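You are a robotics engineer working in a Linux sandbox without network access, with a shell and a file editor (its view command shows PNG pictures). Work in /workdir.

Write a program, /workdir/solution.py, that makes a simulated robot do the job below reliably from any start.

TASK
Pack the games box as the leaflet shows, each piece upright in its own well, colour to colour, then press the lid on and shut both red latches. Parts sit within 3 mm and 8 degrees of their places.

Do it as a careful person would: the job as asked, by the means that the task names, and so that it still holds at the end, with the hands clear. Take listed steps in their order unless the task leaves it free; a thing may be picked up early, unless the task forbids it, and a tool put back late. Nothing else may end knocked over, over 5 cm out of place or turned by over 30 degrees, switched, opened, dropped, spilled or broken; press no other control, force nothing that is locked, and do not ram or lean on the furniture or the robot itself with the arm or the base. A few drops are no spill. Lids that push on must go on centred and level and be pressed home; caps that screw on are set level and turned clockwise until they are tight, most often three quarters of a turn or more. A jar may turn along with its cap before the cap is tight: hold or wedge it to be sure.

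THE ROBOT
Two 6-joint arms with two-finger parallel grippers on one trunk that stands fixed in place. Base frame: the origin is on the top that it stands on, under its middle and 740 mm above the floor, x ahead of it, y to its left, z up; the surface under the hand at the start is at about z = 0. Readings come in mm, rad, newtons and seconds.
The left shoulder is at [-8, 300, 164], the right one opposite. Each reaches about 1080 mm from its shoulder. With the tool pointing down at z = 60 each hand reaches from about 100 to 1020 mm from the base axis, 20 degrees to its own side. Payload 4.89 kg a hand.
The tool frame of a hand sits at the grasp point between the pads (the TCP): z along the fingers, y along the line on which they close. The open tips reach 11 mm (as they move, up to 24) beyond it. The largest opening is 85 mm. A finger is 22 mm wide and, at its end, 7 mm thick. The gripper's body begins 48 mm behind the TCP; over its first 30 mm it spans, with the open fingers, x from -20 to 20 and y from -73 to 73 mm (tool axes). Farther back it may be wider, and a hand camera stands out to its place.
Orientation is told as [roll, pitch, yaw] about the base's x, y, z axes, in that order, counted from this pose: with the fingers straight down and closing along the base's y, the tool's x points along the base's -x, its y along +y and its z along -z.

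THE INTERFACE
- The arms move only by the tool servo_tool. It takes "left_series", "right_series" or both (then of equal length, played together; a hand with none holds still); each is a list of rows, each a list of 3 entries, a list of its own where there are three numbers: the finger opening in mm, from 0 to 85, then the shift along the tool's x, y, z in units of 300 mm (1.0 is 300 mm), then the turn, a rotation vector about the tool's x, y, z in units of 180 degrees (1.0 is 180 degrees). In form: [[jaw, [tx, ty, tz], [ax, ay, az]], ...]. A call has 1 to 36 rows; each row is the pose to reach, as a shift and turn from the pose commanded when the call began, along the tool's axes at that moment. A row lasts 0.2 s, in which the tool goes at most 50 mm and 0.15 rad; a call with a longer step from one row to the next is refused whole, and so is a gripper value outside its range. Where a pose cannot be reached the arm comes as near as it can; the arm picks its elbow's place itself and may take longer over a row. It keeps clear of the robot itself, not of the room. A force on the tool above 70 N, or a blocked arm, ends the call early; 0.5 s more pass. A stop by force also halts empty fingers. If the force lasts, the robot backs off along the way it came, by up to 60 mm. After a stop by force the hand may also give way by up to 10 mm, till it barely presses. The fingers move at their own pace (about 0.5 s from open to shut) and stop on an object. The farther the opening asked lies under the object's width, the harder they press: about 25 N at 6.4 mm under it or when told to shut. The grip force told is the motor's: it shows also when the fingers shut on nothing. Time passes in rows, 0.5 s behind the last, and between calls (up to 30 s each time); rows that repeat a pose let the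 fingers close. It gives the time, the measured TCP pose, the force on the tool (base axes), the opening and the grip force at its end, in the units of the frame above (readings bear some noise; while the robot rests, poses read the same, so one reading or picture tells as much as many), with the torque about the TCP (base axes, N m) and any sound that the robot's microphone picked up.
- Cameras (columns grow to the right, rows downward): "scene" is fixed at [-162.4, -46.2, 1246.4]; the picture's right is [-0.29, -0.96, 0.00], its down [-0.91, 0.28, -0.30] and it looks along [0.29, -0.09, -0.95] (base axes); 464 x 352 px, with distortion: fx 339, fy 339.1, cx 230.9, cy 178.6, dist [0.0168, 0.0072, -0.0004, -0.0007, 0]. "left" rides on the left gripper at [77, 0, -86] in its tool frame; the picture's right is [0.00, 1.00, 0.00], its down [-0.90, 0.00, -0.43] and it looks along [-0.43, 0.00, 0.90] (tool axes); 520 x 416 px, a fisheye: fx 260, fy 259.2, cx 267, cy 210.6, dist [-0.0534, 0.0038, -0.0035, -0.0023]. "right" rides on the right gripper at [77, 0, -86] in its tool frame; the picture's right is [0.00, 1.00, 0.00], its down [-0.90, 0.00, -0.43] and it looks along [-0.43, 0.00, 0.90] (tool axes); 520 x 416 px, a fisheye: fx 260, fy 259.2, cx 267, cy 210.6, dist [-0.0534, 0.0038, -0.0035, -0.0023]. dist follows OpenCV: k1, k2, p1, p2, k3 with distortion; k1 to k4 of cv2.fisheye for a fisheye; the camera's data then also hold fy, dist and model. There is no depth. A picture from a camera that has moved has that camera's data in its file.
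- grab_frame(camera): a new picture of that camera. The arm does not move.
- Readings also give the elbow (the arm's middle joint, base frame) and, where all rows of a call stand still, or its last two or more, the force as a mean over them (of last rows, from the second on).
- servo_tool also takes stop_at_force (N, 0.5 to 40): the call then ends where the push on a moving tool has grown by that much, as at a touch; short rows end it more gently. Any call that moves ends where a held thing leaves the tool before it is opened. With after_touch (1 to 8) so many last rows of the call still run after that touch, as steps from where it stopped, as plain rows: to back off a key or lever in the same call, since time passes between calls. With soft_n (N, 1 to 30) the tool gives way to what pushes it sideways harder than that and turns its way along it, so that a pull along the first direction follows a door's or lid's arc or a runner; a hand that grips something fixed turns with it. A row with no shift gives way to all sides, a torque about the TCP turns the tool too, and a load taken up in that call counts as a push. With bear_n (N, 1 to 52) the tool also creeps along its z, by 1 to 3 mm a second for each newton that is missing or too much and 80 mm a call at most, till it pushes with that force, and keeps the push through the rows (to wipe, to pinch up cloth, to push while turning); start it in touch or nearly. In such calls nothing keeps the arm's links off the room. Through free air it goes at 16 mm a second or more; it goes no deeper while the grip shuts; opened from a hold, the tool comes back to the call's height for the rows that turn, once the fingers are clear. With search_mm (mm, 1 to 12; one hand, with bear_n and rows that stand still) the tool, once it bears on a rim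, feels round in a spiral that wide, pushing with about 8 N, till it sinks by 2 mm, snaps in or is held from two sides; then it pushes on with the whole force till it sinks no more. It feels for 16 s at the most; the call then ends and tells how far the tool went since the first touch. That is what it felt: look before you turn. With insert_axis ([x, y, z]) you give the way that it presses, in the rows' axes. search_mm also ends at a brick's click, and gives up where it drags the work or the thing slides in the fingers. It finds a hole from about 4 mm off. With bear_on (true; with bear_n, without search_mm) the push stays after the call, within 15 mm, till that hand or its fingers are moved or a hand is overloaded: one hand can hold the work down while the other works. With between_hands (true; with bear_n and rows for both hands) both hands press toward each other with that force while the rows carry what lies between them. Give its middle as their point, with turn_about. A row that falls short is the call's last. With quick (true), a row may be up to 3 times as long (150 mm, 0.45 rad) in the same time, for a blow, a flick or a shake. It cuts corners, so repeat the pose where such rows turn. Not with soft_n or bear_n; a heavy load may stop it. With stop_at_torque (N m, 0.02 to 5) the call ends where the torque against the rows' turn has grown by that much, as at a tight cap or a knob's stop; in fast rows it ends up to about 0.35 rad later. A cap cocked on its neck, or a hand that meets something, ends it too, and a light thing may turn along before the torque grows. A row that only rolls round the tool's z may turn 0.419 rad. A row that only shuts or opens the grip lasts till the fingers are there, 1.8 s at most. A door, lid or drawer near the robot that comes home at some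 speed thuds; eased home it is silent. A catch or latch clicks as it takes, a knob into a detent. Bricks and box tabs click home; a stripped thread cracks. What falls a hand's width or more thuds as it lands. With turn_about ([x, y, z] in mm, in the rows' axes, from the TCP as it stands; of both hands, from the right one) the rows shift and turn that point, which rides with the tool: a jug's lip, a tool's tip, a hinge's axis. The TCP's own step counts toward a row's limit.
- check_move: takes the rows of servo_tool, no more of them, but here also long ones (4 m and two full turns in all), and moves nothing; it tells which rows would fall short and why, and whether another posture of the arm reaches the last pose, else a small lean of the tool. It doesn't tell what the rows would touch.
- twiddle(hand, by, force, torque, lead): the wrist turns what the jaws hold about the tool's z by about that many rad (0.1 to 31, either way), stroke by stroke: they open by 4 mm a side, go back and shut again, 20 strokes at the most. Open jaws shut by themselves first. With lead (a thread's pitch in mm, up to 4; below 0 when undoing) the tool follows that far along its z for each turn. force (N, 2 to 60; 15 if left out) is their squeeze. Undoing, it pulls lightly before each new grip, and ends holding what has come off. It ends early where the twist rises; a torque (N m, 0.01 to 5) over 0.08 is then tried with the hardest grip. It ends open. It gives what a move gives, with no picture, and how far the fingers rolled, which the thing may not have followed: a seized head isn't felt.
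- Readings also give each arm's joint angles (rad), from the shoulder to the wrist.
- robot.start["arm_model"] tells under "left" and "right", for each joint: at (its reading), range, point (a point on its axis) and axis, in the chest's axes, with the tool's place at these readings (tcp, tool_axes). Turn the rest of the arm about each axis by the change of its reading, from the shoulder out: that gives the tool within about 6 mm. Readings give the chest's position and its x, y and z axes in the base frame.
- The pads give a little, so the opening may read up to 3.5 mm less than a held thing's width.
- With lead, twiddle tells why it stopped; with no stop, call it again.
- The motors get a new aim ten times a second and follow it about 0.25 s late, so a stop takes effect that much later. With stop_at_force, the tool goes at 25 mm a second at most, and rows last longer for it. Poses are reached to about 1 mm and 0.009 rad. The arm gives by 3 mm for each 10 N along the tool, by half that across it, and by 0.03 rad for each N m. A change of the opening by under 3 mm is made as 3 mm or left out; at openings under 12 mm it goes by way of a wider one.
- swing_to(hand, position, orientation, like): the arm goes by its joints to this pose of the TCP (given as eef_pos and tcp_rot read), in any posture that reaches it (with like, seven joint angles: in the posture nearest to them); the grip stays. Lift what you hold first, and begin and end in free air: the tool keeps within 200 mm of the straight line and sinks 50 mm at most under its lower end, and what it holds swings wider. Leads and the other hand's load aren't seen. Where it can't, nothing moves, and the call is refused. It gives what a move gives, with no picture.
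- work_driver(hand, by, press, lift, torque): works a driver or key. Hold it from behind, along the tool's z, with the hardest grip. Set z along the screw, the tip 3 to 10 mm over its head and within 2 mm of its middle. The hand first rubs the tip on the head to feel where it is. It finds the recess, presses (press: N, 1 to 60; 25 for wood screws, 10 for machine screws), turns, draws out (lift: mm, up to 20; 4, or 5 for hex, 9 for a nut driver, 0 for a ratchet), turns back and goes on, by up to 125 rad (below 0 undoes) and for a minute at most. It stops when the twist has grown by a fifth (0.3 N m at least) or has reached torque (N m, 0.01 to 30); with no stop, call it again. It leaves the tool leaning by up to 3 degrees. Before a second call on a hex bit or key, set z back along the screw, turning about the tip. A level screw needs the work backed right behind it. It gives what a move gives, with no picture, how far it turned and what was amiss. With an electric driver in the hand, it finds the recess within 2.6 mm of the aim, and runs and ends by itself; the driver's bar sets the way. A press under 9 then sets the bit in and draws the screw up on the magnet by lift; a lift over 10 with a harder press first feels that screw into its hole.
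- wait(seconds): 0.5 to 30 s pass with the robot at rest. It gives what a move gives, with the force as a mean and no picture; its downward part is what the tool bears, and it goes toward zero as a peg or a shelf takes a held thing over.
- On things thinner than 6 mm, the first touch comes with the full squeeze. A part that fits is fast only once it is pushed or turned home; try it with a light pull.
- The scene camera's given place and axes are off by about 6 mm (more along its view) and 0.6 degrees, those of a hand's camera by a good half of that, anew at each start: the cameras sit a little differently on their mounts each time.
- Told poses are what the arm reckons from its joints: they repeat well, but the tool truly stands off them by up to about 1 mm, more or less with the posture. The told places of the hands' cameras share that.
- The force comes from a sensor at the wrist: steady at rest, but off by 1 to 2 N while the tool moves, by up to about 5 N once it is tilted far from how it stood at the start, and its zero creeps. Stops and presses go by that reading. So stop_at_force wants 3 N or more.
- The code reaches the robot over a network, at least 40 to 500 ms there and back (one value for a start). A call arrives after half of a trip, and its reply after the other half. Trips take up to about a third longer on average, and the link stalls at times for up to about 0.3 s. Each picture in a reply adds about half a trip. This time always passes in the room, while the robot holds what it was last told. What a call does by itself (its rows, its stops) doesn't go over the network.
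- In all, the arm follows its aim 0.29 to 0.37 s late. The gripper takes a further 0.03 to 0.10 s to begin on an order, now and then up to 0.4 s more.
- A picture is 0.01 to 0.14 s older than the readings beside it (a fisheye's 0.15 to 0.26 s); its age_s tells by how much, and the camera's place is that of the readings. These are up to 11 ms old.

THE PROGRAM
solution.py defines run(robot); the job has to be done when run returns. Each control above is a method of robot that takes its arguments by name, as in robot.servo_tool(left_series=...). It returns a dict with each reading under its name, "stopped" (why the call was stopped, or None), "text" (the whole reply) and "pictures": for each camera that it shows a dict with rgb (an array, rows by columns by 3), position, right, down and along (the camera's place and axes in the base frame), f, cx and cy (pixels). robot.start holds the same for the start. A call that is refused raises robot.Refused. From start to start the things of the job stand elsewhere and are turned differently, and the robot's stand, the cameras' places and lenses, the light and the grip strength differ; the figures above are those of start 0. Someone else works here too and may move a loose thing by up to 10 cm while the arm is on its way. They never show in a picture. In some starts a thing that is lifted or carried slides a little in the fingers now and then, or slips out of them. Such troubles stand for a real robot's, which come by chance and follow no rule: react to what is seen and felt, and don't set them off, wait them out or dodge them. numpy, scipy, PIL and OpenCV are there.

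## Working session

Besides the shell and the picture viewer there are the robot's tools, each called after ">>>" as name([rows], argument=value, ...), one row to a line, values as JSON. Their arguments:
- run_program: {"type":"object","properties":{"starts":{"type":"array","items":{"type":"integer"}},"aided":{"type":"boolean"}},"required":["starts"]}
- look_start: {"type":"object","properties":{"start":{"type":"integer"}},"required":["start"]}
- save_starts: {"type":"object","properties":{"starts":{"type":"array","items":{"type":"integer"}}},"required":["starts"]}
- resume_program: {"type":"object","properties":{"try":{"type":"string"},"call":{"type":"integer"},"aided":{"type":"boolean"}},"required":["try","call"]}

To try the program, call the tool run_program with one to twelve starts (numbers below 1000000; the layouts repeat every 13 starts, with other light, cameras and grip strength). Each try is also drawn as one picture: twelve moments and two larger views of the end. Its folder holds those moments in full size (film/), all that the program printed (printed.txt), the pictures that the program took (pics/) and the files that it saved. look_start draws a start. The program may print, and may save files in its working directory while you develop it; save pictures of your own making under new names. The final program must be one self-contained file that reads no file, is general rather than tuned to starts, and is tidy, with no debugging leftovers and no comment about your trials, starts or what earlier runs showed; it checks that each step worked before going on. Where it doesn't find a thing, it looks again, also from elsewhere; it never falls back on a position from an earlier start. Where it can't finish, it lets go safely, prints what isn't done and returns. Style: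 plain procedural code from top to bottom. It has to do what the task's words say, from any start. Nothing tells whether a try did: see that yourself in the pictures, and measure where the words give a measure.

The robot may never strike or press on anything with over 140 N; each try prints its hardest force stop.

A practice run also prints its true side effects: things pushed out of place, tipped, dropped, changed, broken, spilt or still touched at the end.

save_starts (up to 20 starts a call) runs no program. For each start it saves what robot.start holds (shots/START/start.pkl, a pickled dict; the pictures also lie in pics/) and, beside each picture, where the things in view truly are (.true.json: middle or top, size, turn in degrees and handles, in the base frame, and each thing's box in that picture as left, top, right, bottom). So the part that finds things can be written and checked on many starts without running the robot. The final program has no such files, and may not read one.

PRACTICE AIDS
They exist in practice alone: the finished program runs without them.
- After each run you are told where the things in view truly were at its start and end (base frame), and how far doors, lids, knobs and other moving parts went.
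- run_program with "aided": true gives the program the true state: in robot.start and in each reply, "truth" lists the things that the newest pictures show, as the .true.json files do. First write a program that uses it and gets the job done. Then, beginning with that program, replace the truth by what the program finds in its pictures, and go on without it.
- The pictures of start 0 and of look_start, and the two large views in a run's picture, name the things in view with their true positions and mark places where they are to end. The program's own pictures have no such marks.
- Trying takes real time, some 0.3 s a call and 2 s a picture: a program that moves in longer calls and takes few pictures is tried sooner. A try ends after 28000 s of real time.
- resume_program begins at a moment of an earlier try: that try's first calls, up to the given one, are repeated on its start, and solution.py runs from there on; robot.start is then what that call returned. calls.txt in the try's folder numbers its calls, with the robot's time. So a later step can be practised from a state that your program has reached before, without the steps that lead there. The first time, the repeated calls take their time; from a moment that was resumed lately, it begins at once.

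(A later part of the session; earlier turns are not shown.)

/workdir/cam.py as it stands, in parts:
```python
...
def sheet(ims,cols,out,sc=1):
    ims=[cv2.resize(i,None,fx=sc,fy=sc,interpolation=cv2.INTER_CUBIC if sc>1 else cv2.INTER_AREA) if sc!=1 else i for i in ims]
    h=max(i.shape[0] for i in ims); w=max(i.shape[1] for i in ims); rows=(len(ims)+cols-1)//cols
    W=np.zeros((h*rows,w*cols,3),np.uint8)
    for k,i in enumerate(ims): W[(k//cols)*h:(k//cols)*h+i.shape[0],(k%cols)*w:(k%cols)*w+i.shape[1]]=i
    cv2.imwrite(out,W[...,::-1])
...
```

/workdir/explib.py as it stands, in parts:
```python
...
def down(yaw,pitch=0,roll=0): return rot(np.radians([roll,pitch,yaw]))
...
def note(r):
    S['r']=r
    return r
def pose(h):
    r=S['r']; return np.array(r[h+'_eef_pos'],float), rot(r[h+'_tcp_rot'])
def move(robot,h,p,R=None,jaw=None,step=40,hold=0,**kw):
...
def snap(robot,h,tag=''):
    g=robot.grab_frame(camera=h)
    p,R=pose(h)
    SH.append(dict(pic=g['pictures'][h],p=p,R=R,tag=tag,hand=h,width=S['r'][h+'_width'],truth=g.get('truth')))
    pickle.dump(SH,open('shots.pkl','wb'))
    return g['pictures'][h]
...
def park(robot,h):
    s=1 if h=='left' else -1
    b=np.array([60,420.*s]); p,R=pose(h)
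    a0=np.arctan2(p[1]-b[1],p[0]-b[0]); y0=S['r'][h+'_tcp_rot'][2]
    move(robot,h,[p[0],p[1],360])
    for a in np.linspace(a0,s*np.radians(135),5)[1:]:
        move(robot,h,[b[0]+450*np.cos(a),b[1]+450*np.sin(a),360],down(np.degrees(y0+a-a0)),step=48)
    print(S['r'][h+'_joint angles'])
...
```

>>> run_program(starts=[4])

```text
start 4: the program ran to its end; ended at 100 s after 75 calls; force stops 0; side effects: none; picture: runs/005_start4/film.png
truly, at the start (base frame, mm): games box middle [276.0, 120.0, 29.0], turned -90.0 degrees; wooden insert middle [530.0, -213.0, 19.0], turned -55.0 degrees; pawn middle [231.0, -183.0, 20.0], turned 109.0 degrees; pawn middle [200.0, -73.0, 20.0], turned -31.0 degrees; pawn middle [66.0, -42.0, 20.0], turned 0.0 degrees; pawn middle [144.0, -49.0, 20.0], turned 98.0 degrees; die middle [96.0, 138.0, 11.0], turned -3.0 degrees; counter tub middle [273.0, -268.0, 17.0], turned -15.0 degrees; die middle [29.0, -132.0, 11.0], turned -55.0 degrees; counter tub middle [94.0, 87.0, 17.0], turned -65.0 degrees; sand timer middle [404.0, 145.0, 21.0], turned 77.0 degrees; card pack middle [43.0, -230.0, 21.0], turned -86.0 degrees; dice shaker middle [342.0, -121.0, 20.0], turned -142.0 degrees; games box lid middle [310.0, 425.0, 10.0], turned -178.0 degrees; games box leaflet middle [564.0, 172.0, 133.0], turned -90.0 degrees; games box left latch middle [276.0, 272.0, 32.0], turned to 118.0 degrees (shut 0.0, open 120.0)
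truly, at the end (base frame, mm): games box middle [276.0, 120.0, 29.0], turned -90.0 degrees; wooden insert middle [530.0, -213.0, 19.0], turned -55.0 degrees; pawn middle [231.0, -183.0, 20.0], turned 109.0 degrees; pawn middle [200.0, -73.0, 20.0], turned -31.0 degrees; pawn middle [66.0, -42.0, 20.0], turned 0.0 degrees; pawn middle [144.0, -49.0, 20.0], turned 98.0 degrees; die middle [96.0, 138.0, 11.0], turned -3.0 degrees; counter tub middle [273.0, -268.0, 17.0], turned -15.0 degrees; die middle [29.0, -132.0, 11.0], turned -55.0 degrees; counter tub middle [94.0, 87.0, 17.0], turned -65.0 degrees; card pack middle [43.0, -230.0, 21.0], turned -86.0 degrees; dice shaker middle [342.0, -121.0, 20.0], turned -142.0 degrees; games box lid middle [310.0, 425.0, 10.0], turned -178.0 degrees; tennis ball middle [308.0, -402.0, 38.0], turned 97.0 degrees; ball dish middle [308.0, -402.0, 15.0], turned -83.0 degrees; linen box lid middle [190.0, -662.0, 10.0], turned 180.0 degrees
truly, parts that move: games box left latch turns from 0 (shut) to 120 (open) degrees: 118 at the start, 118 to 118 on the way, 118 at the end; games box right latch turns from 0 (shut) to 120 (open) degrees: 118 at the start, 118 to 118 on the way, 118 at the end
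 in row 8 (left hand): the force on the tool changed by as much as was asked; the commanded pose now lies on the row's line, as far along as the tool got clk 59.8 [] 1.3
move left [310 500 150] -> [309.6 499.3 150. ] [0.005, -0.004, 0.002] w 85.2 F [-0.2, -0.1, -0.7] T [0.02, -0.03, -0.01] None clk 61.1 [] 1.2
move left [330 300 150] -> [329.5 300.4 151. ] [0.002, 0.005, 1.569] w 85.2 F [-0.2, 0.4, 0.0] T [-0.06, -0.02, 0.0] None clk 64.2 [] 1.9
move left [310.  337.7  85.8] -> [310.8 338.1  85.9] [-0.005, -0.782, 1.578] w 85.2 F [-2.6, -1.2, -0.1] T [0.15, -0.32, -0.31] None clk 66.5 [] 1.2
move left [266.4 349.4  85.8] -> [269.6 349.   86.2] [0.002, -0.785, 1.084] w 85.2 F [-2.3, -0.4, -1.0] T [0.18, -0.32, -0.25] None clk 68.1 [] 1.0
move left [330 250 200] -> [330.2 248.5 200. ] [0.003, -0.002, 0.0] w 85.2 F [-0.4, 0.1, 0.1] T [-0.01, -0.05, 0.0] None clk 70.9 [] 1.6
move left [403.8 145.   97.6] -> [402.4 145.7  96.2] [0.0, 0.002, 0.002] w 85.2 F [-0.2, 0.3, -0.4] T [-0.03, -0.03, 0.01] None clk 73.0 [] 1.5
move left [330  50 200] -> [330.5  49.9 200.9] [0.002, 0.0, -1.572] w 85.2 F [0.5, 0.1, -0.7] T [-0.01, 0.08, 0.0] None clk 76.3 [] 1.5
move left [230   0 150] -> [229.8   0.5 150. ] [0.003, 0.0, -3.124] w 85.2 F [-0.1, -0.2, 0.1] T [0.03, -0.02, 0.01] None clk 79.8 [] 2.0
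move left [230   0 150] -> [2.305e+02 2.000e-01 1.502e+02] [0.002, -0.701, -3.126] w 85.2 F [0.7, -1.5, 0.9] T [0.15, -0.06, -0.14] None clk 82.0 [] 1.5
move left [ 200 -150  150] -> [ 199.4 -150.4  149.3] [-0.005, -0.002, -3.126] w 85.2 F [0.2, 0.3, -0.2] T [-0.03, 0.03, 0.0] None clk 84.4 [] 1.5
move left [  52.  -229.8   81.6] -> [  52.1 -230.3   81.2] [0.002, 0.0, -3.124] w 85.2 F [0.3, 0.1, -0.1] T [0.01, 0.05, 0.01] None clk 86.5 [] 0.8
move left [  36.8 -127.5   81.6] -> [  36.8 -127.4   82.1] [0.003, 0.002, -2.619] w 85.2 F [-0.4, -0.4, -0.3] T [0.06, -0.06, 0.01] None clk 88.5 [] 1.4
move left [ 100 -200  150] -> [ 100.6 -199.3  149.7] [0.003, -0.702, 2.442] w 85.2 F [-1.5, -1.0, 0.2] T [0.09, -0.23, -0.19] None clk 91.7 [] 1.4
move left [ 273 -268  150] -> [ 272.5 -267.7  150.4] [0.002, 0.002, -1.568] w 85.2 F [-0.6, -0.3, -0.5] T [0.04, -0.08, 0.0] None clk 96.0 [] 2.3
move left [ 273.  -269.1   60.4] -> [ 273.  -269.8   60.4] [0.003, 0.002, -1.569] w 85.2 F [-0.2, -0.3, 0.2] T [0.06, -0.03, 0.01] None clk 97.7 [] 0.8
move left [ 273.  -234.2   62.5] -> [ 273.6 -234.4   62.7] [-0.003, -0.524, -1.571] w 85.2 F [2.1, -0.8, 0.0] T [0.09, 0.27, -0.13] None clk 99.7 [] 0.9
```

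```bash
cd /workdir; grep -v -E '^(right_|chest|left_(w|f|e|g|t))' runs/005_start4/printed.txt | sed -e 's/ T \[[^]]*\]//' | cut -c1-700 | head -62; python3 -c "
from cam import *
S=pickle.load(open('runs/005_start4/shots.pkl','rb'))
def g(im): return (255*(im/255.)**.7).astype(np.uint8)
sheet([g(S[i]['pic']['rgb'][::-1,::-1].copy()) for i in (0,1,2,3,4,5,6,7,9)],3,'v/a.png',1.2)
"
```

```text
move right [ 543.8 -139.6  360. ] -> [ 543.6 -139.4  359.8] [0.0, -0.001, 0.0] w 85.2 F [-0.1, -0.2, 0.6] None clk 1.1 [] 1.0
move right [ 501.5 -507.2  360. ] -> [ 501.2 -507.7  360.6] [0.0, 0.002, -0.724] w 85.2 F [-0.3, 0.0, 0.9] None clk 3.4 [] 1.2
move right [ 334.2 -776.8  360. ] -> [ 335.5 -777.6  360.3] [0.007, 0.002, -1.435] w 85.2 F [-0.3, 0.0, 0.8] None clk 5.5 [] 2.1
move right [  30.8 -869.   360. ] -> [  30.6 -867.7  362. ] [-0.002, -0.007, -2.168] w 85.2 F [0.1, 0.1, 0.4] None clk 7.7 [] 1.6
move right [-258.2 -738.2  360. ] -> [-257.2 -740.4  360.1] [0.0, 0.002, -2.876] w 85.2 F [-0.3, -0.2, 1.1] None clk 10.7 [] 2.1
[-2.653, -0.143, 0.0, 1.669, 1.524, 1.571, 0.223]
move left [380 300 200] -> [380.  300.1 199.9] [0.002, 0.0, 0.0] w 0.0 F [0.2, 0.2, -0.5] None clk 12.3 [] 1.0
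CHECK [[300, 0, 200], [161, -368, 200], [161, -368, 45]] {'stopped': None, 'text': 'left hand would fall short: row 3 (row 3: the arm would meet the other arm; short by 140.0 mm and 0.0 rad; no clear posture reaches the last pose from here; it does with the tool turned by [-0.262, 0.454, 0.0] rad about the base axes)', 'left hand would fall short': 'row 3 (row 3: the arm would meet the other arm; short by 140.0 mm and 0.0 rad; no clear posture reaches the last pose from here; it does with the tool turned by [-0.262, 0.454, 0.0] rad about the base axes)'}
CHECK [[300, 0, 200], [161, -368, 200], [161, -368, 45]] {'stopped': None, 'text': 'left hand would fall short: row 3 (row 3: the arm would meet the other arm; short by 108.0 mm and 0.0 rad; no clear posture reaches the last pose from here; it does with the tool turned by [-0.14, 0.227, 0.0] rad about the base axes)', 'left hand would fall short': 'row 3 (row 3: the arm would meet the other arm; short by 108.0 mm and 0.0 rad; no clear posture reaches the last pose from here; it does with the tool turned by [-0.14, 0.227, 0.0] rad about the base axes)'}
CHECK [[300, 0, 200], [60, 0, 200], [-50, 0, 200]] {'stopped': None, 'text': "left hand would fall short: row 3 (row 3: the arm would meet the robot's body; short by 75.0 mm and 0.0 rad; no clear posture reaches the last pose from here)", 'left hand would fall short': "row 3 (row 3: the arm would meet the robot's body; short by 75.0 mm and 0.0 rad; no clear posture reaches the last pose from here)"}
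CHECK [[300, 0, 200], [150, -200, 200], [-31, -221, 200], [-31, -221, 45]] {'stopped': None, 'text': 'every row is in reach', 'every row is in reach': ''}
CHECK [[281, 408, 200], [281, 408, 35]] {'stopped': None, 'text': "left hand would fall short: row 2 (row 2: the arm would meet the robot's body; short by 22.0 mm and 0.0 rad; no clear posture reaches the last pose from here; it does with the tool turned by [-0.192, 0.192, 0.0] rad about the base axes)", 'left hand would fall short': "row 2 (row 2: the arm would meet the robot's body; short by 22.0 mm and 0.0 rad; no clear posture reaches the last pose from here; it does with the tool turned by [-0.192, 0.192, 0.0] rad about the base axes)"}
CHECK [[281, 408, 200], [281, 408, 35]] {'stopped': None, 'text': "left hand would fall short: row 2 (row 2: the arm would meet the robot's body; short by 22.0 mm and 0.052 rad; no clear posture reaches the last pose from here; it does with the tool turned by [0.157, -0.209, 0.0] rad about the base axes)", 'left hand would fall short': "row 2 (row 2: the arm would meet the robot's body; short by 22.0 mm and 0.052 rad; no clear posture reaches the last pose from here; it does with the tool turned by [0.157, -0.209, 0.0] rad about the base axes)"}
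CHECK [[281, 408, 200], [1281, 408, 35]] {'stopped': None, 'text': 'left hand would fall short: row 2 (row 2: joint 3 at its end (1 is at the shoulder); short by 315.0 mm and 0.0 rad; no clear posture reaches the last pose from here)', 'left hand would fall short': 'row 2 (row 2: joint 3 at its end (1 is at the shoulder); short by 315.0 mm and 0.0 rad; no clear posture reaches the last pose from here)'}
move left [420 300  45] -> [419.7 299.3  45.7] [0.0, 0.002, 0.0] w 0.0 F [-0.5, 0.1, 0.2] None clk 14.7 [] 1.2
rel [0, [0, 0, 0], [0, 0, 0]] -> [419.8, 299.4, 45.7] [0.0, 0.002, 0.0] w 0.0 g 33.7 F [-0.5, 0.1, 0.0] None 15.6
rel [0, [0, 0, 0], [0, 0, 0]] -> [419.8, 299.4, 45.7] [0.0, 0.002, 0.0] w 0.0 g 33.0 F [-0.5, -0.1, 0.2] None 16.5
rel [0, [0, 0, 0], [0, 0, 0]] -> [419.7, 299.4, 45.7] [0.0, 0.002, 0.0] w 0.0 g 32.6 F [-0.5, -0.1, 0.1] None 17.4
rel [0, [0.001, 0, 0], [0, 0, 0]] -> [419.7, 299.4, 45.7] [0.0, 0.002, 0.0] w 0.0 g 32.8 F [-0.6, 0.0, 0.2] None 18.5
rel [0, [0.001, 0, 0], [0, 0, 0]] -> [419.7, 299.4, 45.7] [0.0, 0.002, 0.0] w 0.0 g 33.3 F [-0.6, 0.1, 0.1] None 19.6
rel [0, [0.001, 0, 0], [0, 0, 0]] -> [419.8, 299.4, 45.7] [0.0, 0.002, 0.0] w 0.0 g 32.9 F [-0.6, 0.0, 0.3] None 20.6
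rel [0, [0.001, 0, 0], [0, 0, 0]] -> [418.7, 299.1, 45.8] [0.0, 0.002, 0.0] w 0.0 g 33.5 F [-0.2, 0.0, 0.2] None 21.7
rel [0, [0.001, 0, 0], [0, 0, 0]] -> [418.8, 299.1, 45.8] [0.0, 0.002, 0.0] w 0.0 g 33.2 F [0.0, 0.0, 0.3] None 22.8
rel [0, [-0.001, 0, 0], [0, 0, 0]] -> [418.8, 299.1, 45.8] [0.0, 0.002, 0.0] w 0.0 g 33.4 F [-0.1, 0.0, 0.5] None 23.9
rel [0, [-0.001, 0, 0], [0, 0, 0]] -> [418.8, 299.1, 45.8] [0.0, 0.002, 0.0] w 0.0 g 33.1 F [-0.2, 0.0, 0.2] None 25.0
rel [0, [-0.001, 0, 0], [0, 0, 0]] -> [419.9, 299.3, 45.5] [0.0, 0.002, 0.0] w 0.0 g 33.0 F [-0.3, 0.1, -0.2] None 26.1
rel [0, [-0.001, 0, 0], [0, 0, 0]] -> [419.8, 299.3, 45.4] [0.0, 0.002, 0.0] w 0.0 g 32.4 F [-0.2, 0.0, -0.2] None 27.2
rel [0, [-0.001, 0, 0], [0, 0, 0]] -> [419.8, 299.3, 45.4] [0.0, 0.002, 0.0] w 0.0 g 33.4 F [-0.2, 0.2, -0.1] None 28.3
rel [0, [0, 0.006666666666666667, 0], [0, 0, 0]] -> [420.4, 301.3, 45.7] [0.0, 0.002, 0.0] w 0.0 g 33.2 F [-0.4, -0.7, -0.1] None 29.4
rel [0, [0, 0.006666666666666667, 0], [0, 0, 0]] -> [419.9, 303.6, 45.3] [0.0, 0.002, 0.0] w 0.0 g 32.8 F [-0.4, -0.6, -0.6] None 30.5
rel [0, [0, 0.006666666666666667, 0], [0, 0, 0]] -> [420.0, 305.4, 45.6] [0.0, 0.002, 0.0] w 0.0 g 33.0 F [-0.4, -0.8, 0.1] None 31.6
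move left [420 300  15] -> [420.6 301.4  23.9] [0.0, 0.002, 0.0] w 0.0 F [-0.3, -0.2, 0.2] stopped in row 13 (left hand): the force on the tool changed by as much as was asked; the commanded pose now lies on the row's line, as far along as the tool got clk 34.8 [] 1.7
clock: 34.8
left_joint angles: [-0.044, 0.073, 0.0, 2.459, 2.532, 1.571, -0.042]
left joints allow a turn about the tool's z of: [2.967, -2.967]
stopped in row 13 (left hand): the force on the tool changed by as much as was asked; the commanded pose now lies on the row's line, as far along as the tool got
rel [0, [0, 0, 0], [0, 0, 0]] -> [420.5, 301.4, 23.9] [0.0, 0.002, 0.0] w 0.0 g 32.3 F [-0.2, -0.3, 0.0] None 35.9
rel [0, [0, 0, -0.016666666666666666], [0, 0, 0]] -> [420.3, 301.4, 29.2] [0.0, 0.002, 0.0] w 0.0 g 33.1 F [-0.4, -0.3, -0.8] None 37.0
move left [420.3 301.4  60. ] -> [420.1 301.2  59.5] [0.0, 0.0, 0.0] w 0.0 F [-0.1, -0.3, -0.4] None clk 37.9 [] 0.5
move left [310 425  55] -> [309.6 425.4  54.8] [-0.003, -0.002, 0.0] w 0.0 F [0.0, -0.8, 0.0] None clk 39.6 [] 0.8
move left [310 425  15] -> [310.  425.2  40. ] [-0.002, 0.0, 0.0] w 0.0 F [-0.2, -0.2, 0.7] stopped in row 9 (left hand): the force on the tool changed by as much as was asked; the commanded pose now lies on the row's line, as far along as the tool got clk 42.0 [] 1.5
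move left [310.  425.2  60. ] -> [310.1 425.1  60.1] [-0.002, -0.002, 0.0] w 0.0 F [-0.2, 0.2, -1.1] None clk 42.9 [] 1.0
move left [310 445  55] -> [309.2 445.2  54.3] [-0.003, -0.002, 0.0] w 0.0 F [-0.6, -0.9, 0.4] None clk 43.8 [] 0.7
move left [310 445  15] -> [309.9 445.4  34.2] [0.002, 0.0, 0.0] w 0.0 F [0.1, -0.4, 0.4] stopped in row 13 (left hand): the force on the tool changed by as much as was asked; the commanded pose now lies on the row's line, as far along as the tool got clk 46.9 [] 1.7
move left [309.9 445.4  60. ] -> [310.1 445.4  60.3] [0.003, -0.002, 0.0] w 0.0 F [-0.3, -0.3, -0.6] None clk 47.8 [] 0.6
move left [310 460  55] -> [310.1 460.1  54.8] [0.0, 0.0, 0.0] w 0.0 F [-0.3, -0.6, -0.1] None clk 48.7 [] 0.8
move left [310 460  15] -> [310.3 460.1  39.5] [0.002, 0.0, 0.0] w 0.0 F [-0.3, -0.3, 0.4] stopped in row 10 (left hand): the force on the tool changed by as much as was asked; the commanded pose now lies on the row's line, as far along as the tool got clk 51.3 [] 1.7
move left [310.3 460.1  60. ] -> [310.  459.8  60.5] [0.003, 0.0, 0.0] w 0.0 F [-0.1, 0.0, -0.5] None clk 52.2 [] 0.9
move left [310 490  55] -> [309.4 490.8  54.1] [-0.004, 0.009, 0.0] w 0.0 F [-0.2, -0.5, -0.4] None clk 53.0 [] 0.9
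move left [310 490  15] -> [310.8 490.1  36.9] [0.0, 0.002, 0.0] w 0.0 F [-0.5, -0.2, 0.9] stopped in row 11 (left hand): the force on the tool changed by as much as was asked; the commanded pose now lies on the row's line, as far along as the tool got clk 55.9 [] 2.4
move left [310.8 490.1  60. ] -> [310.6 490.1  60.6] [0.0, 0.0, 0.0] w 0.0 F [-0.1, -0.4, -0.8] None clk 56.8 [] 0.7
move left [310 510  55] -> [309.6 510.1  54.1] [-0.002, 0.002, 0.0] w 0.0 F [-0.7, -0.6, 0.4] None clk 57.6 [] 0.4
move left [310 510  15] -> [309.9 510.2  42.8] [0.0, 0.002, 0.0] w 0.0 F [-0.7, 0.3, 0.4] stopped in row 8 (left hand): the force on the tool changed by as much as was asked; the commanded pose now lies on the row's line, as far along as the tool got clk 59.8 [] 1.3
move left [310 500 150] -> [309.6 499.3 150. ] [0.005, -0.004, 0.002] w 85.2 F [-0.2, -0.1, -0.7] None clk 61.1 [] 1.2
move left [330 300 150] -> [329.5 300.4 151. ] [0.002, 0.005, 1.569] w 85.2 F [-0.2, 0.4, 0.0] None clk 64.2 [] 1.9
move left [310.  337.7  85.8] -> [310.8 338.1  85.9] [-0.005, -0.782, 1.578] w 85.2 F [-2.6, -1.2, -0.1] None clk 66.5 [] 1.2
move left [266.4 349.4  85.8] -> [269.6 349.   86.2] [0.002, -0.785, 1.084] w 85.2 F [-2.3, -0.4, -1.0] None clk 68.1 [] 1.0
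move left [330 250 200] -> [330.2 248.5 200. ] [0.003, -0.002, 0.0] w 85.2 F [-0.4, 0.1, 0.1] None clk 70.9 [] 1.6
move left [403.8 145.   97.6] -> [402.4 145.7  96.2] [0.0, 0.002, 0.002] w 85.2 F [-0.2, 0.3, -0.4] None clk 73.0 [] 1.5
move left [330  50 200] -> [330.5  49.9 200.9] [0.002, 0.0, -1.572] w 85.2 F [0.5, 0.1, -0.7] None clk 76.3 [] 1.5
move left [230   0 150] -> [229.8   0.5 150. ] [0.003, 0.0, -3.124] w 85.2 F [-0.1, -0.2, 0.1] None clk 79.8 [] 2.0
move left [230   0 150] -> [2.305e+02 2.000e-01 1.502e+02] [0.002, -0.701, -3.126] w 85.2 F [0.7, -1.5, 0.9] None clk 82.0 [] 1.5
```

View /workdir/v/a.png

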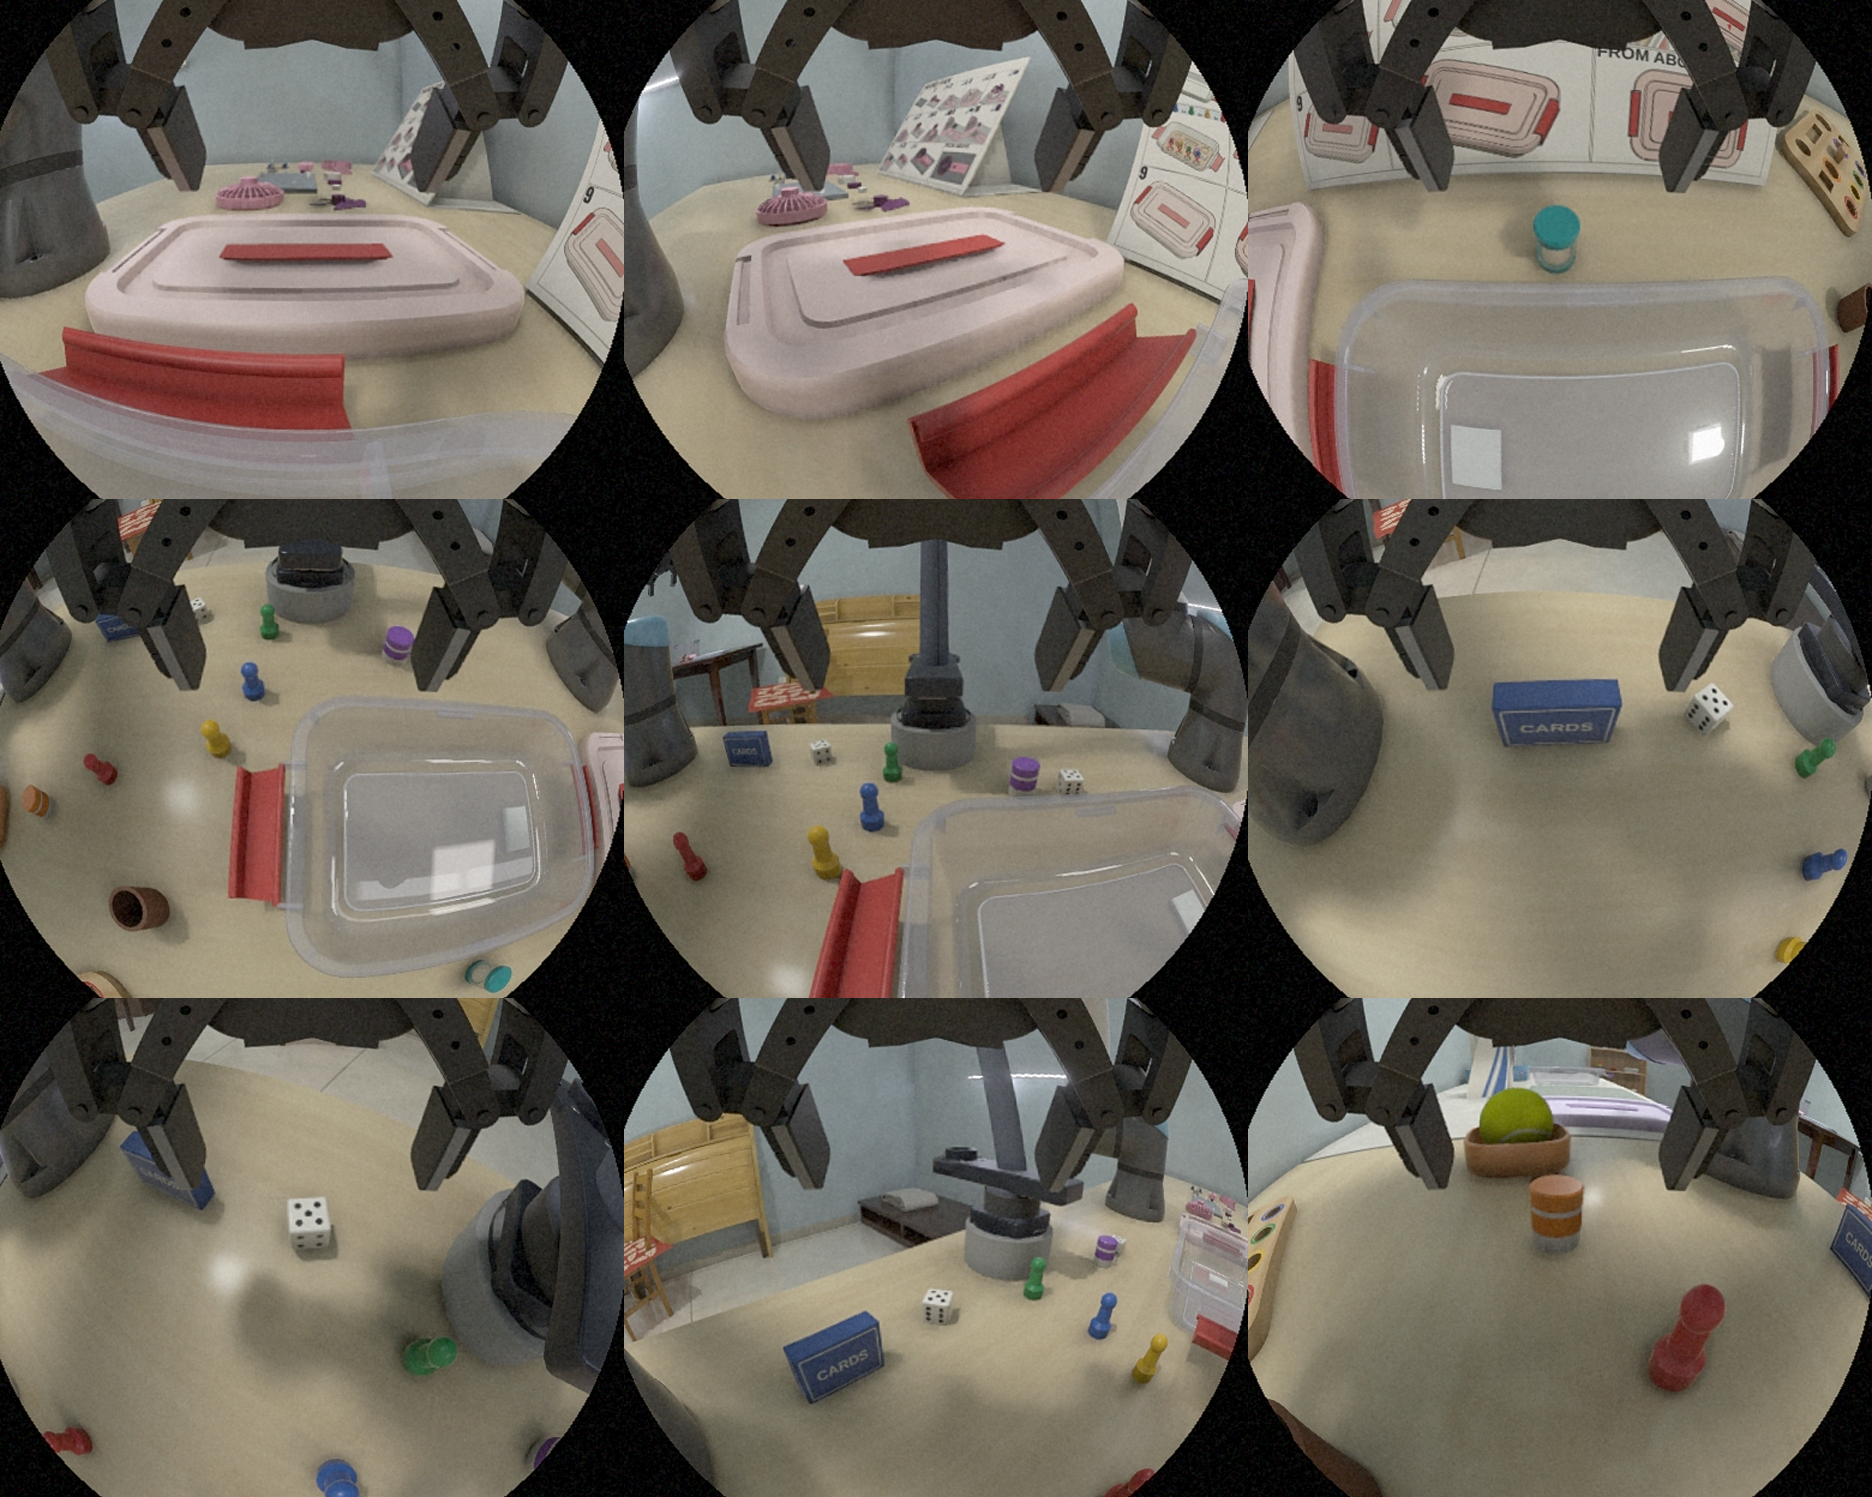

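```bash
cd /workdir; cat explib.py > solution.py; cat >> solution.py <<'E'
import re
def lean(yaw,p): return Rot.from_euler('z',yaw,degrees=True).as_matrix()@down(0,p)
def probe(robot,h,pre,a,b,R,jaw):
    p0,Ra=pose(h); n=30
    pts=pre+[(np.array(a)+(np.array(b)-np.array(a))*k/n,R) for k in range(n+1)]
    rows=[[jaw,list(Ra.T@(np.array(p,float)-p0)/300),list(Rot.from_matrix(Ra.T@Q).as_rotvec()/np.pi)] for p,Q in pts]
    t=robot.check_move(**{h+'_series':rows})['text']
    m=re.search(r'\(row (\d+): ([^;]*);',t)
    if not m: return None,'free'
    k=int(m.group(1))-1
    return (pts[k][0] if k>len(pre) else None),m.group(2)[-12:]+('' if k>len(pre) else ' early%d'%k)
def run(robot):
    note(robot.start); out=[]
    park(robot,'right')
    h='left'
    move(robot,h,[380,200,250],down(0))
    move(robot,h,[300,-100,250],down(-90),jaw=35)
    B=np.array([60,-420,0.])
    for ang in (30,80):
      u=np.array([np.cos(np.radians(ang)),np.sin(np.radians(ang)),0])
      for nm,yaw,ln in (('away',ang-180,0),('tang',ang-90,0),('toward',ang,0),('away15',ang-180,-15),('away30',ang-180,-30),('toward15',ang,15),('toward30',ang,30)):
        res=[]
        for z,jaw in ((35,35),(35,85),(55,35),(100,35),(160,35),(220,35)):
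            R=lean(yaw,ln); Z=np.array([0,0,z])
            q,w=probe(robot,h,[(B+u*240+[0,0,250],R)],B+u*(210 if 'toward' not in nm else 240)+Z,B+u*(60 if 'toward' not in nm else 90)+Z,R,jaw)
            res.append('%s'%(round(np.linalg.norm((q-B)[:2])) if q is not None else w)); out.append((q,R,jaw,w))
        print('base',ang,nm,res)
    for ang in (-100,-70,-45,-22,0,22,45,70,100):
      u=np.array([np.cos(np.radians(ang)),np.sin(np.radians(ang)),0])
      for nm,yaw,ln in (('away',ang-180,0),('tang',ang-90 if ang>-50 else ang+90,0),('away20',ang-180,-20),('toward20',ang,20)):
        res=[]
        for z,jaw in ((35,35),(55,35),(100,35),(200,35)):
            R=lean(yaw,ln); Z=np.array([0,0,z])
            q,w=probe(robot,h,[(np.array([230,ang*2,250]),R),(u*190+[0,0,250],R)],u*190+Z,u*40+Z,R,jaw)
            res.append('%s'%(round(np.linalg.norm(q[:2])) if q is not None else w)); out.append((q,R,jaw,w))
        print('mast',ang,nm,res)
    move(robot,h,[380,200,250],down(0))
    B=np.array([60,420,0.])
    for ang in (-60,0):
      u=np.array([np.cos(np.radians(ang)),np.sin(np.radians(ang)),0])
      for nm,yaw,ln in (('away',ang+170,0),('tang',ang-90,0),('tang2',ang+90,0),('toward',ang,0),('toward10',ang,10),('toward-10',ang,-10)):
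        res=[]
        for z,jaw in ((35,35),(55,35),(100,35),(150,35),(200,35),(300,35)):
            R=lean(yaw,ln); Z=np.array([0,0,z])
            q,w=probe(robot,h,[(B+u*320+[0,0,250],lean((yaw-0)/2,0)),(B+u*320+[0,0,250],R)],B+u*310+Z,B+u*160+Z,R,jaw)
            res.append('%s'%(round(np.linalg.norm((q-B)[:2])) if q is not None else w)); out.append((q,R,jaw,w))
        print('own',ang,nm,res,w)
    pickle.dump(out,open('probe.pkl','wb'))
E
```

```text
(no output)
```

>>> run_program(starts=[4], aided=true)

```text
start 4: the program ran to its end; ended at 41 s after 308 calls; force stops 0; side effects: none; picture: runs/006_start4/film.png
truly, at the start (base frame, mm): games box middle [276.0, 120.0, 29.0], turned -90.0 degrees; wooden insert middle [530.0, -213.0, 19.0], turned -55.0 degrees; pawn middle [231.0, -183.0, 20.0], turned 109.0 degrees; pawn middle [200.0, -73.0, 20.0], turned -31.0 degrees; pawn middle [66.0, -42.0, 20.0], turned 0.0 degrees; pawn middle [144.0, -49.0, 20.0], turned 98.0 degrees; die middle [96.0, 138.0, 11.0], turned -3.0 degrees; counter tub middle [273.0, -268.0, 17.0], turned -15.0 degrees; die middle [29.0, -132.0, 11.0], turned -55.0 degrees; counter tub middle [94.0, 87.0, 17.0], turned -65.0 degrees; sand timer middle [404.0, 145.0, 21.0], turned 77.0 degrees; card pack middle [43.0, -230.0, 21.0], turned -86.0 degrees; dice shaker middle [342.0, -121.0, 20.0], turned -142.0 degrees; games box lid middle [310.0, 425.0, 10.0], turned -178.0 degrees; games box leaflet middle [564.0, 172.0, 133.0], turned -90.0 degrees; games box left latch middle [276.0, 272.0, 32.0], turned to 118.0 degrees (shut 0.0, open 120.0)
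truly, at the end (base frame, mm): games box middle [276.0, 120.0, 29.0], turned -90.0 degrees; wooden insert middle [530.0, -213.0, 19.0], turned -55.0 degrees; pawn middle [231.0, -183.0, 20.0], turned 109.0 degrees; pawn middle [200.0, -73.0, 20.0], turned -31.0 degrees; pawn middle [66.0, -42.0, 20.0], turned 0.0 degrees; pawn middle [144.0, -49.0, 20.0], turned 98.0 degrees; die middle [96.0, 138.0, 11.0], turned -3.0 degrees; counter tub middle [273.0, -268.0, 17.0], turned -15.0 degrees; die middle [29.0, -132.0, 11.0], turned -55.0 degrees; counter tub middle [94.0, 87.0, 17.0], turned -65.0 degrees; sand timer middle [404.0, 145.0, 21.0], turned 77.0 degrees; card pack middle [43.0, -230.0, 21.0], turned -86.0 degrees; dice shaker middle [342.0, -121.0, 20.0], turned -142.0 degrees; games box lid middle [310.0, 425.0, 10.0], turned -178.0 degrees; games box leaflet middle [564.0, 172.0, 133.0], turned -90.0 degrees; games box left latch middle [276.0, 272.0, 32.0], turned to 118.0 degrees (shut 0.0, open 120.0)
truly, parts that move: games box left latch turns from 0 (shut) to 120 (open) degrees: 118 at the start, 118 to 118 on the way, 118 at the end; games box right latch turns from 0 (shut) to 120 (open) degrees: 118 at the start, 118 to 118 on the way, 118 at the end
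e shoulder) early0']
mast -70 tang ['115', '80', '75', '45']
mast -70 away20 ['he shoulder) early0', 'he shoulder) early0', 'he shoulder) early0', 'he shoulder) early0']
mast -70 toward20 ['65', '65', '55', 'free']
mast -45 away ['65', '60', '55', 'free']
mast -45 tang ['90', '80', '70', '40']
mast -45 away20 ['60', '65', '40', 'free']
mast -45 toward20 ['60', '65', '50', 'free']
mast -22 away ['65', '60', '50', 'free']
mast -22 tang ['90', '80', '65', '40']
mast -22 away20 ['60', '65', '40', 'free']
mast -22 toward20 ['60', '65', '45', 'free']
mast 0 away ['65', '60', '50', 'free']
mast 0 tang ['90', '80', '65', '40']
mast 0 away20 ['60', '65', '40', 'free']
mast 0 toward20 ['60', '65', '40', 'free']
mast 22 away ['65', '60', '50', 'free']
mast 22 tang ['90', '80', '65', '45']
mast 22 away20 ['60', '65', '40', 'free']
mast 22 toward20 ['60', '65', '45', 'free']
mast 45 away ['65', '60', '55', 'free']
mast 45 tang ['90', '85', '70', '40']
mast 45 away20 ['60', '65', '40', 'free']
mast 45 toward20 ['60', '65', '50', 'free']
mast 70 away ['65', '65', '60', 'free']
mast 70 tang ['90', '80', '75', '45']
mast 70 away20 ["robot's body early2", "robot's body early2", "robot's body early2", 'free']
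mast 70 toward20 ["robot's body early2", "robot's body early2", "robot's body early2", 'free']
mast 100 away ['70', '70', '70', 'free']
mast 100 tang ['90', '85', '85', '60']
mast 100 away20 ["robot's body early2", "robot's body early2", "robot's body early2", 'free']
mast 100 toward20 ['he shoulder) early0', 'he shoulder) early0', 'he shoulder) early0', 'he shoulder) early0']
move left [380 200 250] -> [379.3 200.1 248.8] [-0.004, 0.0, 0.005] w 35.6 F [-0.6, -0.8, -0.6] T [0.11, -0.08, 0.0] None clk 35.5 [] 2.1
own -60 away ['240', '220', '195', '185', '175', 'free'] free
own -60 tang ['240', '220', '185', '180', '170', 'free'] free
own -60 tang2 ['240', '220', '190', '180', '170', 'free'] free
own -60 toward ['240', '220', '185', '180', '170', 'free'] free
own -60 toward10 ['185', '165', '165', '160', 'free', 'free'] free
own -60 toward-10 ['290', '275', '225', '205', '195', '170'] this posture
own 0 away ['235', '215', '190', '185', '170', 'free'] free
own 0 tang ['235', '215', '185', '175', '170', 'free'] free
own 0 tang2 ['235', '215', '185', '175', '170', 'free'] free
own 0 toward ['235', '215', '185', '180', '170', 'free'] free
own 0 toward10 ['185', '165', '160', '160', 'free', 'free'] free
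own 0 toward-10 ['290', '275', '225', '205', '195', '190'] robot's body
```

```bash
cd /workdir; grep -v '^move' runs/006_start4/printed.txt | tr -d "'"
```

```text
[-2.658, -0.15, 0.0, 1.674, 1.527, 1.571, 0.222]
base 30 away [130, 130, 130, 130, 100, 85]
base 30 tang [145, 145, 140, 145, 130, 105]
base 30 toward [170, 170, 175, 170, 135, free]
base 30 away15 [105, 105, 110, 105, 90, 90]
base 30 away30 [110, 110, 115, 95, 95, 95]
base 30 toward15 [145, 145, 145, 135, 90, 90]
base 30 toward30 [110, 110, 115, 100, 95, 95]
base 80 away [125, 125, 125, 120, 85, 70]
base 80 tang [145, 145, 135, 135, 115, 90]
base 80 toward [170, 170, 170, 155, 120, free]
base 80 away15 [105, 105, 110, 95, 90, 75]
base 80 away30 [105, 105, 115, 95, 90, 80]
base 80 toward15 [140, 140, 135, 120, 90, free]
base 80 toward30 [105, 105, 115, 95, 90, free]
mast -100 away [175, 175, 175, 165]
mast -100 tang [175, 175, 175, 165]
mast -100 away20 [90, 90, 85, 60]
mast -100 toward20 [90, 90, 85, 60]
mast -70 away [he shoulder) early0, he shoulder) early0, he shoulder) early0, he shoulder) early0]
mast -70 tang [115, 80, 75, 45]
mast -70 away20 [he shoulder) early0, he shoulder) early0, he shoulder) early0, he shoulder) early0]
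mast -70 toward20 [65, 65, 55, free]
mast -45 away [65, 60, 55, free]
mast -45 tang [90, 80, 70, 40]
mast -45 away20 [60, 65, 40, free]
mast -45 toward20 [60, 65, 50, free]
mast -22 away [65, 60, 50, free]
mast -22 tang [90, 80, 65, 40]
mast -22 away20 [60, 65, 40, free]
mast -22 toward20 [60, 65, 45, free]
mast 0 away [65, 60, 50, free]
mast 0 tang [90, 80, 65, 40]
mast 0 away20 [60, 65, 40, free]
mast 0 toward20 [60, 65, 40, free]
mast 22 away [65, 60, 50, free]
mast 22 tang [90, 80, 65, 45]
mast 22 away20 [60, 65, 40, free]
mast 22 toward20 [60, 65, 45, free]
mast 45 away [65, 60, 55, free]
mast 45 tang [90, 85, 70, 40]
mast 45 away20 [60, 65, 40, free]
mast 45 toward20 [60, 65, 50, free]
mast 70 away [65, 65, 60, free]
mast 70 tang [90, 80, 75, 45]
mast 70 away20 ["robots body early2", "robots body early2", "robots body early2", free]
mast 70 toward20 ["robots body early2", "robots body early2", "robots body early2", free]
mast 100 away [70, 70, 70, free]
mast 100 tang [90, 85, 85, 60]
mast 100 away20 ["robots body early2", "robots body early2", "robots body early2", free]
mast 100 toward20 [he shoulder) early0, he shoulder) early0, he shoulder) early0, he shoulder) early0]
own -60 away [240, 220, 195, 185, 175, free] free
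own -60 tang [240, 220, 185, 180, 170, free] free
own -60 tang2 [240, 220, 190, 180, 170, free] free
own -60 toward [240, 220, 185, 180, 170, free] free
own -60 toward10 [185, 165, 165, 160, free, free] free
own -60 toward-10 [290, 275, 225, 205, 195, 170] this posture
own 0 away [235, 215, 190, 185, 170, free] free
own 0 tang [235, 215, 185, 175, 170, free] free
own 0 tang2 [235, 215, 185, 175, 170, free] free
own 0 toward [235, 215, 185, 180, 170, free] free
own 0 toward10 [185, 165, 160, 160, free, free] free
own 0 toward-10 [290, 275, 225, 205, 195, 190] robots body
```

```bash
cd /workdir; cat >> explib.py <<'E'
def lean(yaw,p): return Rot.from_euler('z',yaw,degrees=True).as_matrix()@down(0,p)
def tr(r=None):
    r=r or S['r']
    print('   T',[(t['name'][-11:],t['centre'],t.get('now',(t.get('yaw'),t.get('tilt')))) for t in r['truth'] if t['name'].startswith('games box') and 'leaf' not in t['name']],{k:v for k,v in r.items() if 'sound' in k or 'hear' in k})
def go(robot,h,p,R=None,jaw=None,step=40,hold=0,**kw):
    p0,Ra=S.get(h+'cmd') or pose(h)
    if R is None: R=Ra
    if jaw is None: jaw=S.get(h+'jaw',85)
    S[h+'jaw']=jaw
    d=Ra.T@(np.array(p,float)-p0); w=Rot.from_matrix(Ra.T@R).as_rotvec()
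    n=int(max(1,np.ceil(np.linalg.norm(d)/step),np.ceil(np.linalg.norm(w)/0.14)))
    rows=[[jaw,list(d*k/n/300),list(w*k/n/np.pi)] for k in range(1,n+1)]
    rows+= [rows[-1]]*hold
    r=note(robot.servo_tool(**{h+'_series':rows},**kw))
    S[h+'cmd']=None if r['stopped'] else (np.array(p,float),R)
    extra=[l for l in r['text'].split('\n') if not l.startswith(('left','right','chest','clock','stopped'))]
    print('go',np.round(p,1),'->',r[h+'_eef_pos'],'w',r[h+'_width'],r[h+'_gripper_force'],'F',r[h+'_wrist_force'],(r['stopped'] or '')[:70],extra)
    return r
E
cat explib.py > solution.py; cat >> solution.py <<'E'
def run(robot):
    note(robot.start); h='left'
    go(robot,'right',[450,-300,300],down(0))
    go(robot,'right',[276,-130,200],lean(90,-20),hold=1)
    go(robot,h,[310,425,150],down(2),jaw=36)
    go(robot,h,[310,425,46],down(2))
    go(robot,h,[310,425,28],step=2,stop_at_force=3)
    z=pose(h)[0][2]
    go(robot,h,[310,425,z+1.0])
    go(robot,h,[310,425,z+1.0],jaw=0,hold=3)
    snap(robot,h,'grip')
    go(robot,h,[310,425,130],hold=2)
    snap(robot,h,'lift'); tr()
    go(robot,h,[276,120,130],down(-90),hold=2)
    tr(robot.grab_frame(camera='scene'))
    go(robot,h,[276,120,100],hold=1); tr()
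    go(robot,h,[276,120,70],step=2,stop_at_force=4); tr()
    snap(robot,'right','seat')
    z=pose(h)[0][2]
    for k in range(1,6):
        go(robot,h,[276,120,z-2*k],hold=2); tr()
    go(robot,h,[276,120,z],hold=2); tr()
    go(robot,h,[276,120,z],jaw=36,hold=2); tr()
    go(robot,h,[276,120,130],hold=2); tr()
    snap(robot,'right','seat')
    go(robot,'right',[150,-130,120],lean(60,-40),hold=1)
    go(robot,h,[276,120,130],jaw=0); 
    go(robot,h,[276,120,95],hold=1)
    go(robot,h,[276,120,70],step=2,stop_at_force=4); tr()
    z=pose(h)[0][2]
    for k in range(1,6):
        go(robot,h,[276,120,z-2.5*k],hold=2); tr()
    go(robot,h,[276,120,130],jaw=0); tr()
    snap(robot,'right','seat')
    go(robot,h,[276,257+45,130],jaw=20)
    go(robot,h,[276,257+45,50],hold=1)
    tr(robot.grab_frame(camera='scene'))
E
```

```text
(no output)
```

>>> run_program(starts=[4], aided=true)

```text
start 4: the program ran to its end; ended at 49 s after 38 calls; force stops 0; side effects: none; picture: runs/007_start4/film.png
truly, at the start (base frame, mm): games box middle [276.0, 120.0, 29.0], turned -90.0 degrees; wooden insert middle [530.0, -213.0, 19.0], turned -55.0 degrees; pawn middle [231.0, -183.0, 20.0], turned 109.0 degrees; pawn middle [200.0, -73.0, 20.0], turned -31.0 degrees; pawn middle [66.0, -42.0, 20.0], turned 0.0 degrees; pawn middle [144.0, -49.0, 20.0], turned 98.0 degrees; die middle [96.0, 138.0, 11.0], turned -3.0 degrees; counter tub middle [273.0, -268.0, 17.0], turned -15.0 degrees; die middle [29.0, -132.0, 11.0], turned -55.0 degrees; counter tub middle [94.0, 87.0, 17.0], turned -65.0 degrees; sand timer middle [404.0, 145.0, 21.0], turned 77.0 degrees; card pack middle [43.0, -230.0, 21.0], turned -86.0 degrees; dice shaker middle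 [342.0, -121.0, 20.0], turned -142.0 degrees; games box lid middle [310.0, 425.0, 10.0], turned -178.0 degrees; games box leaflet middle [564.0, 172.0, 133.0], turned -90.0 degrees; games box left latch middle [276.0, 272.0, 32.0], turned to 118.0 degrees (shut 0.0, open 120.0)
truly, at the end (base frame, mm): games box middle [277.0, 119.0, 29.0], turned -90.0 degrees; wooden insert middle [530.0, -213.0, 19.0], turned -55.0 degrees; pawn middle [231.0, -183.0, 20.0], turned 109.0 degrees; pawn middle [200.0, -73.0, 20.0], turned -31.0 degrees; pawn middle [66.0, -42.0, 20.0], turned 0.0 degrees; pawn middle [144.0, -49.0, 20.0], turned 98.0 degrees; die middle [96.0, 138.0, 11.0], turned -3.0 degrees; counter tub middle [273.0, -268.0, 17.0], turned -15.0 degrees; die middle [29.0, -132.0, 11.0], turned -55.0 degrees; counter tub middle [94.0, 87.0, 17.0], turned -65.0 degrees; sand timer middle [404.0, 145.0, 21.0], turned 77.0 degrees; card pack middle [43.0, -230.0, 21.0], turned -86.0 degrees; dice shaker middle [342.0, -121.0, 20.0], turned -142.0 degrees; games box lid middle [277.0, 118.0, 55.0], turned 90.0 degrees; games box left latch middle [278.0, 271.0, 32.0], turned to 118.3 degrees (shut 0.0, open 120.0); games box right latch middle [276.0, -34.0, 32.0], turned to 118.5 degrees (shut 0.0, open 120.0)
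truly, parts that move: games box left latch turns from 0 (shut) to 120 (open) degrees: 118 at the start, 118 to 118.3 on the way, 118.3 at the end; games box right latch turns from 0 (shut) to 120 (open) degrees: 118 at the start, 118 to 118.5 on the way, 118.5 at the end
1.3]  []
go [276 120  95] -> [275.8, 119.8, 94.7] w 0.0 33.2 F [-0.6, -0.1, 0.3]  []
go [276 120  70] -> [275.3, 120.0, 85.1] w 0.0 31.0 F [-0.3, -0.3, 0.7] stopped in row 7 (left hand): the force on the tool changed by as much ['heard: snap']
   T [('games box', [276.0, 119.0, 29.0], (-90.0, 0)), ('mes box lid', [276.0, 119.0, 55.0], (90.0, 0)), (' left latch', [277.0, 272.0, 32.0], 118.2), ('right latch', [274.0, -33.0, 32.0], 118.3)] {'heard': 'snap'}
go [276.  120.   82.6] -> [276.0, 119.8, 84.9] w 0.0 30.9 F [-2.2, 0.0, 6.0]  []
   T [('games box', [276.0, 119.0, 29.0], (-90.0, 0)), ('mes box lid', [277.0, 119.0, 55.0], (90.0, 0)), (' left latch', [277.0, 272.0, 32.0], 118.2), ('right latch', [275.0, -33.0, 32.0], 118.3)] {}
go [276.  120.   80.1] -> [276.1, 119.7, 84.8] w 0.0 30.6 F [-3.2, 1.9, 14.3]  []
   T [('games box', [276.0, 119.0, 29.0], (-90.0, 0)), ('mes box lid', [277.0, 119.0, 54.0], (90.0, 0)), (' left latch', [278.0, 271.0, 32.0], 118.2), ('right latch', [275.0, -33.0, 32.0], 118.4)] {}
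go [276.  120.   77.6] -> [276.2, 119.6, 84.7] w 0.0 31.2 F [-4.1, 2.9, 20.1]  []
   T [('games box', [277.0, 119.0, 29.0], (-90.0, 0)), ('mes box lid', [277.0, 119.0, 54.0], (90.0, 0)), (' left latch', [278.0, 271.0, 32.0], 118.3), ('right latch', [275.0, -34.0, 32.0], 118.4)] {}
go [276.  120.   75.1] -> [276.4, 119.5, 84.6] w 0.0 30.5 F [-5.5, 3.6, 25.6]  []
   T [('games box', [277.0, 119.0, 29.0], (-90.0, 0)), ('mes box lid', [277.0, 119.0, 54.0], (90.0, 0)), (' left latch', [278.0, 271.0, 32.0], 118.3), ('right latch', [276.0, -34.0, 32.0], 118.4)] {}
go [276.  120.   72.6] -> [276.9, 119.6, 84.6] w 0.0 30.6 F [-7.3, 5.0, 34.1]  []
   T [('games box', [277.0, 119.0, 29.0], (-90.0, 0)), ('mes box lid', [277.0, 118.0, 54.0], (90.0, 0)), (' left latch', [278.0, 271.0, 32.0], 118.3), ('right latch', [276.0, -34.0, 32.0], 118.4)] {}
go [276 120 130] -> [276.8, 120.3, 130.4] w 0.0 33.1 F [-0.6, -0.2, -0.5]  []
   T [('games box', [277.0, 119.0, 29.0], (-90.0, 0)), ('mes box lid', [277.0, 118.0, 55.0], (90.0, 0)), ('right latch', [276.0, -34.0, 32.0], 118.5), (' left latch', [278.0, 271.0, 32.0], 118.3)] {}
go [276 302 130] -> [275.7, 301.4, 129.8] w 20.0 0.0 F [-0.2, -0.5, -0.7]  []
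go [276 302  50] -> [276.0, 301.5, 50.3] w 20.0 0.0 F [-0.4, -0.5, 0.1]  []
   T [('games box', [277.0, 119.0, 29.0], (-90.0, 0)), ('mes box lid', [277.0, 118.0, 55.0], (90.0, 0)), (' left latch', [278.0, 271.0, 32.0], 118.3), ('right latch', [276.0, -34.0, 32.0], 118.5)] {}
```

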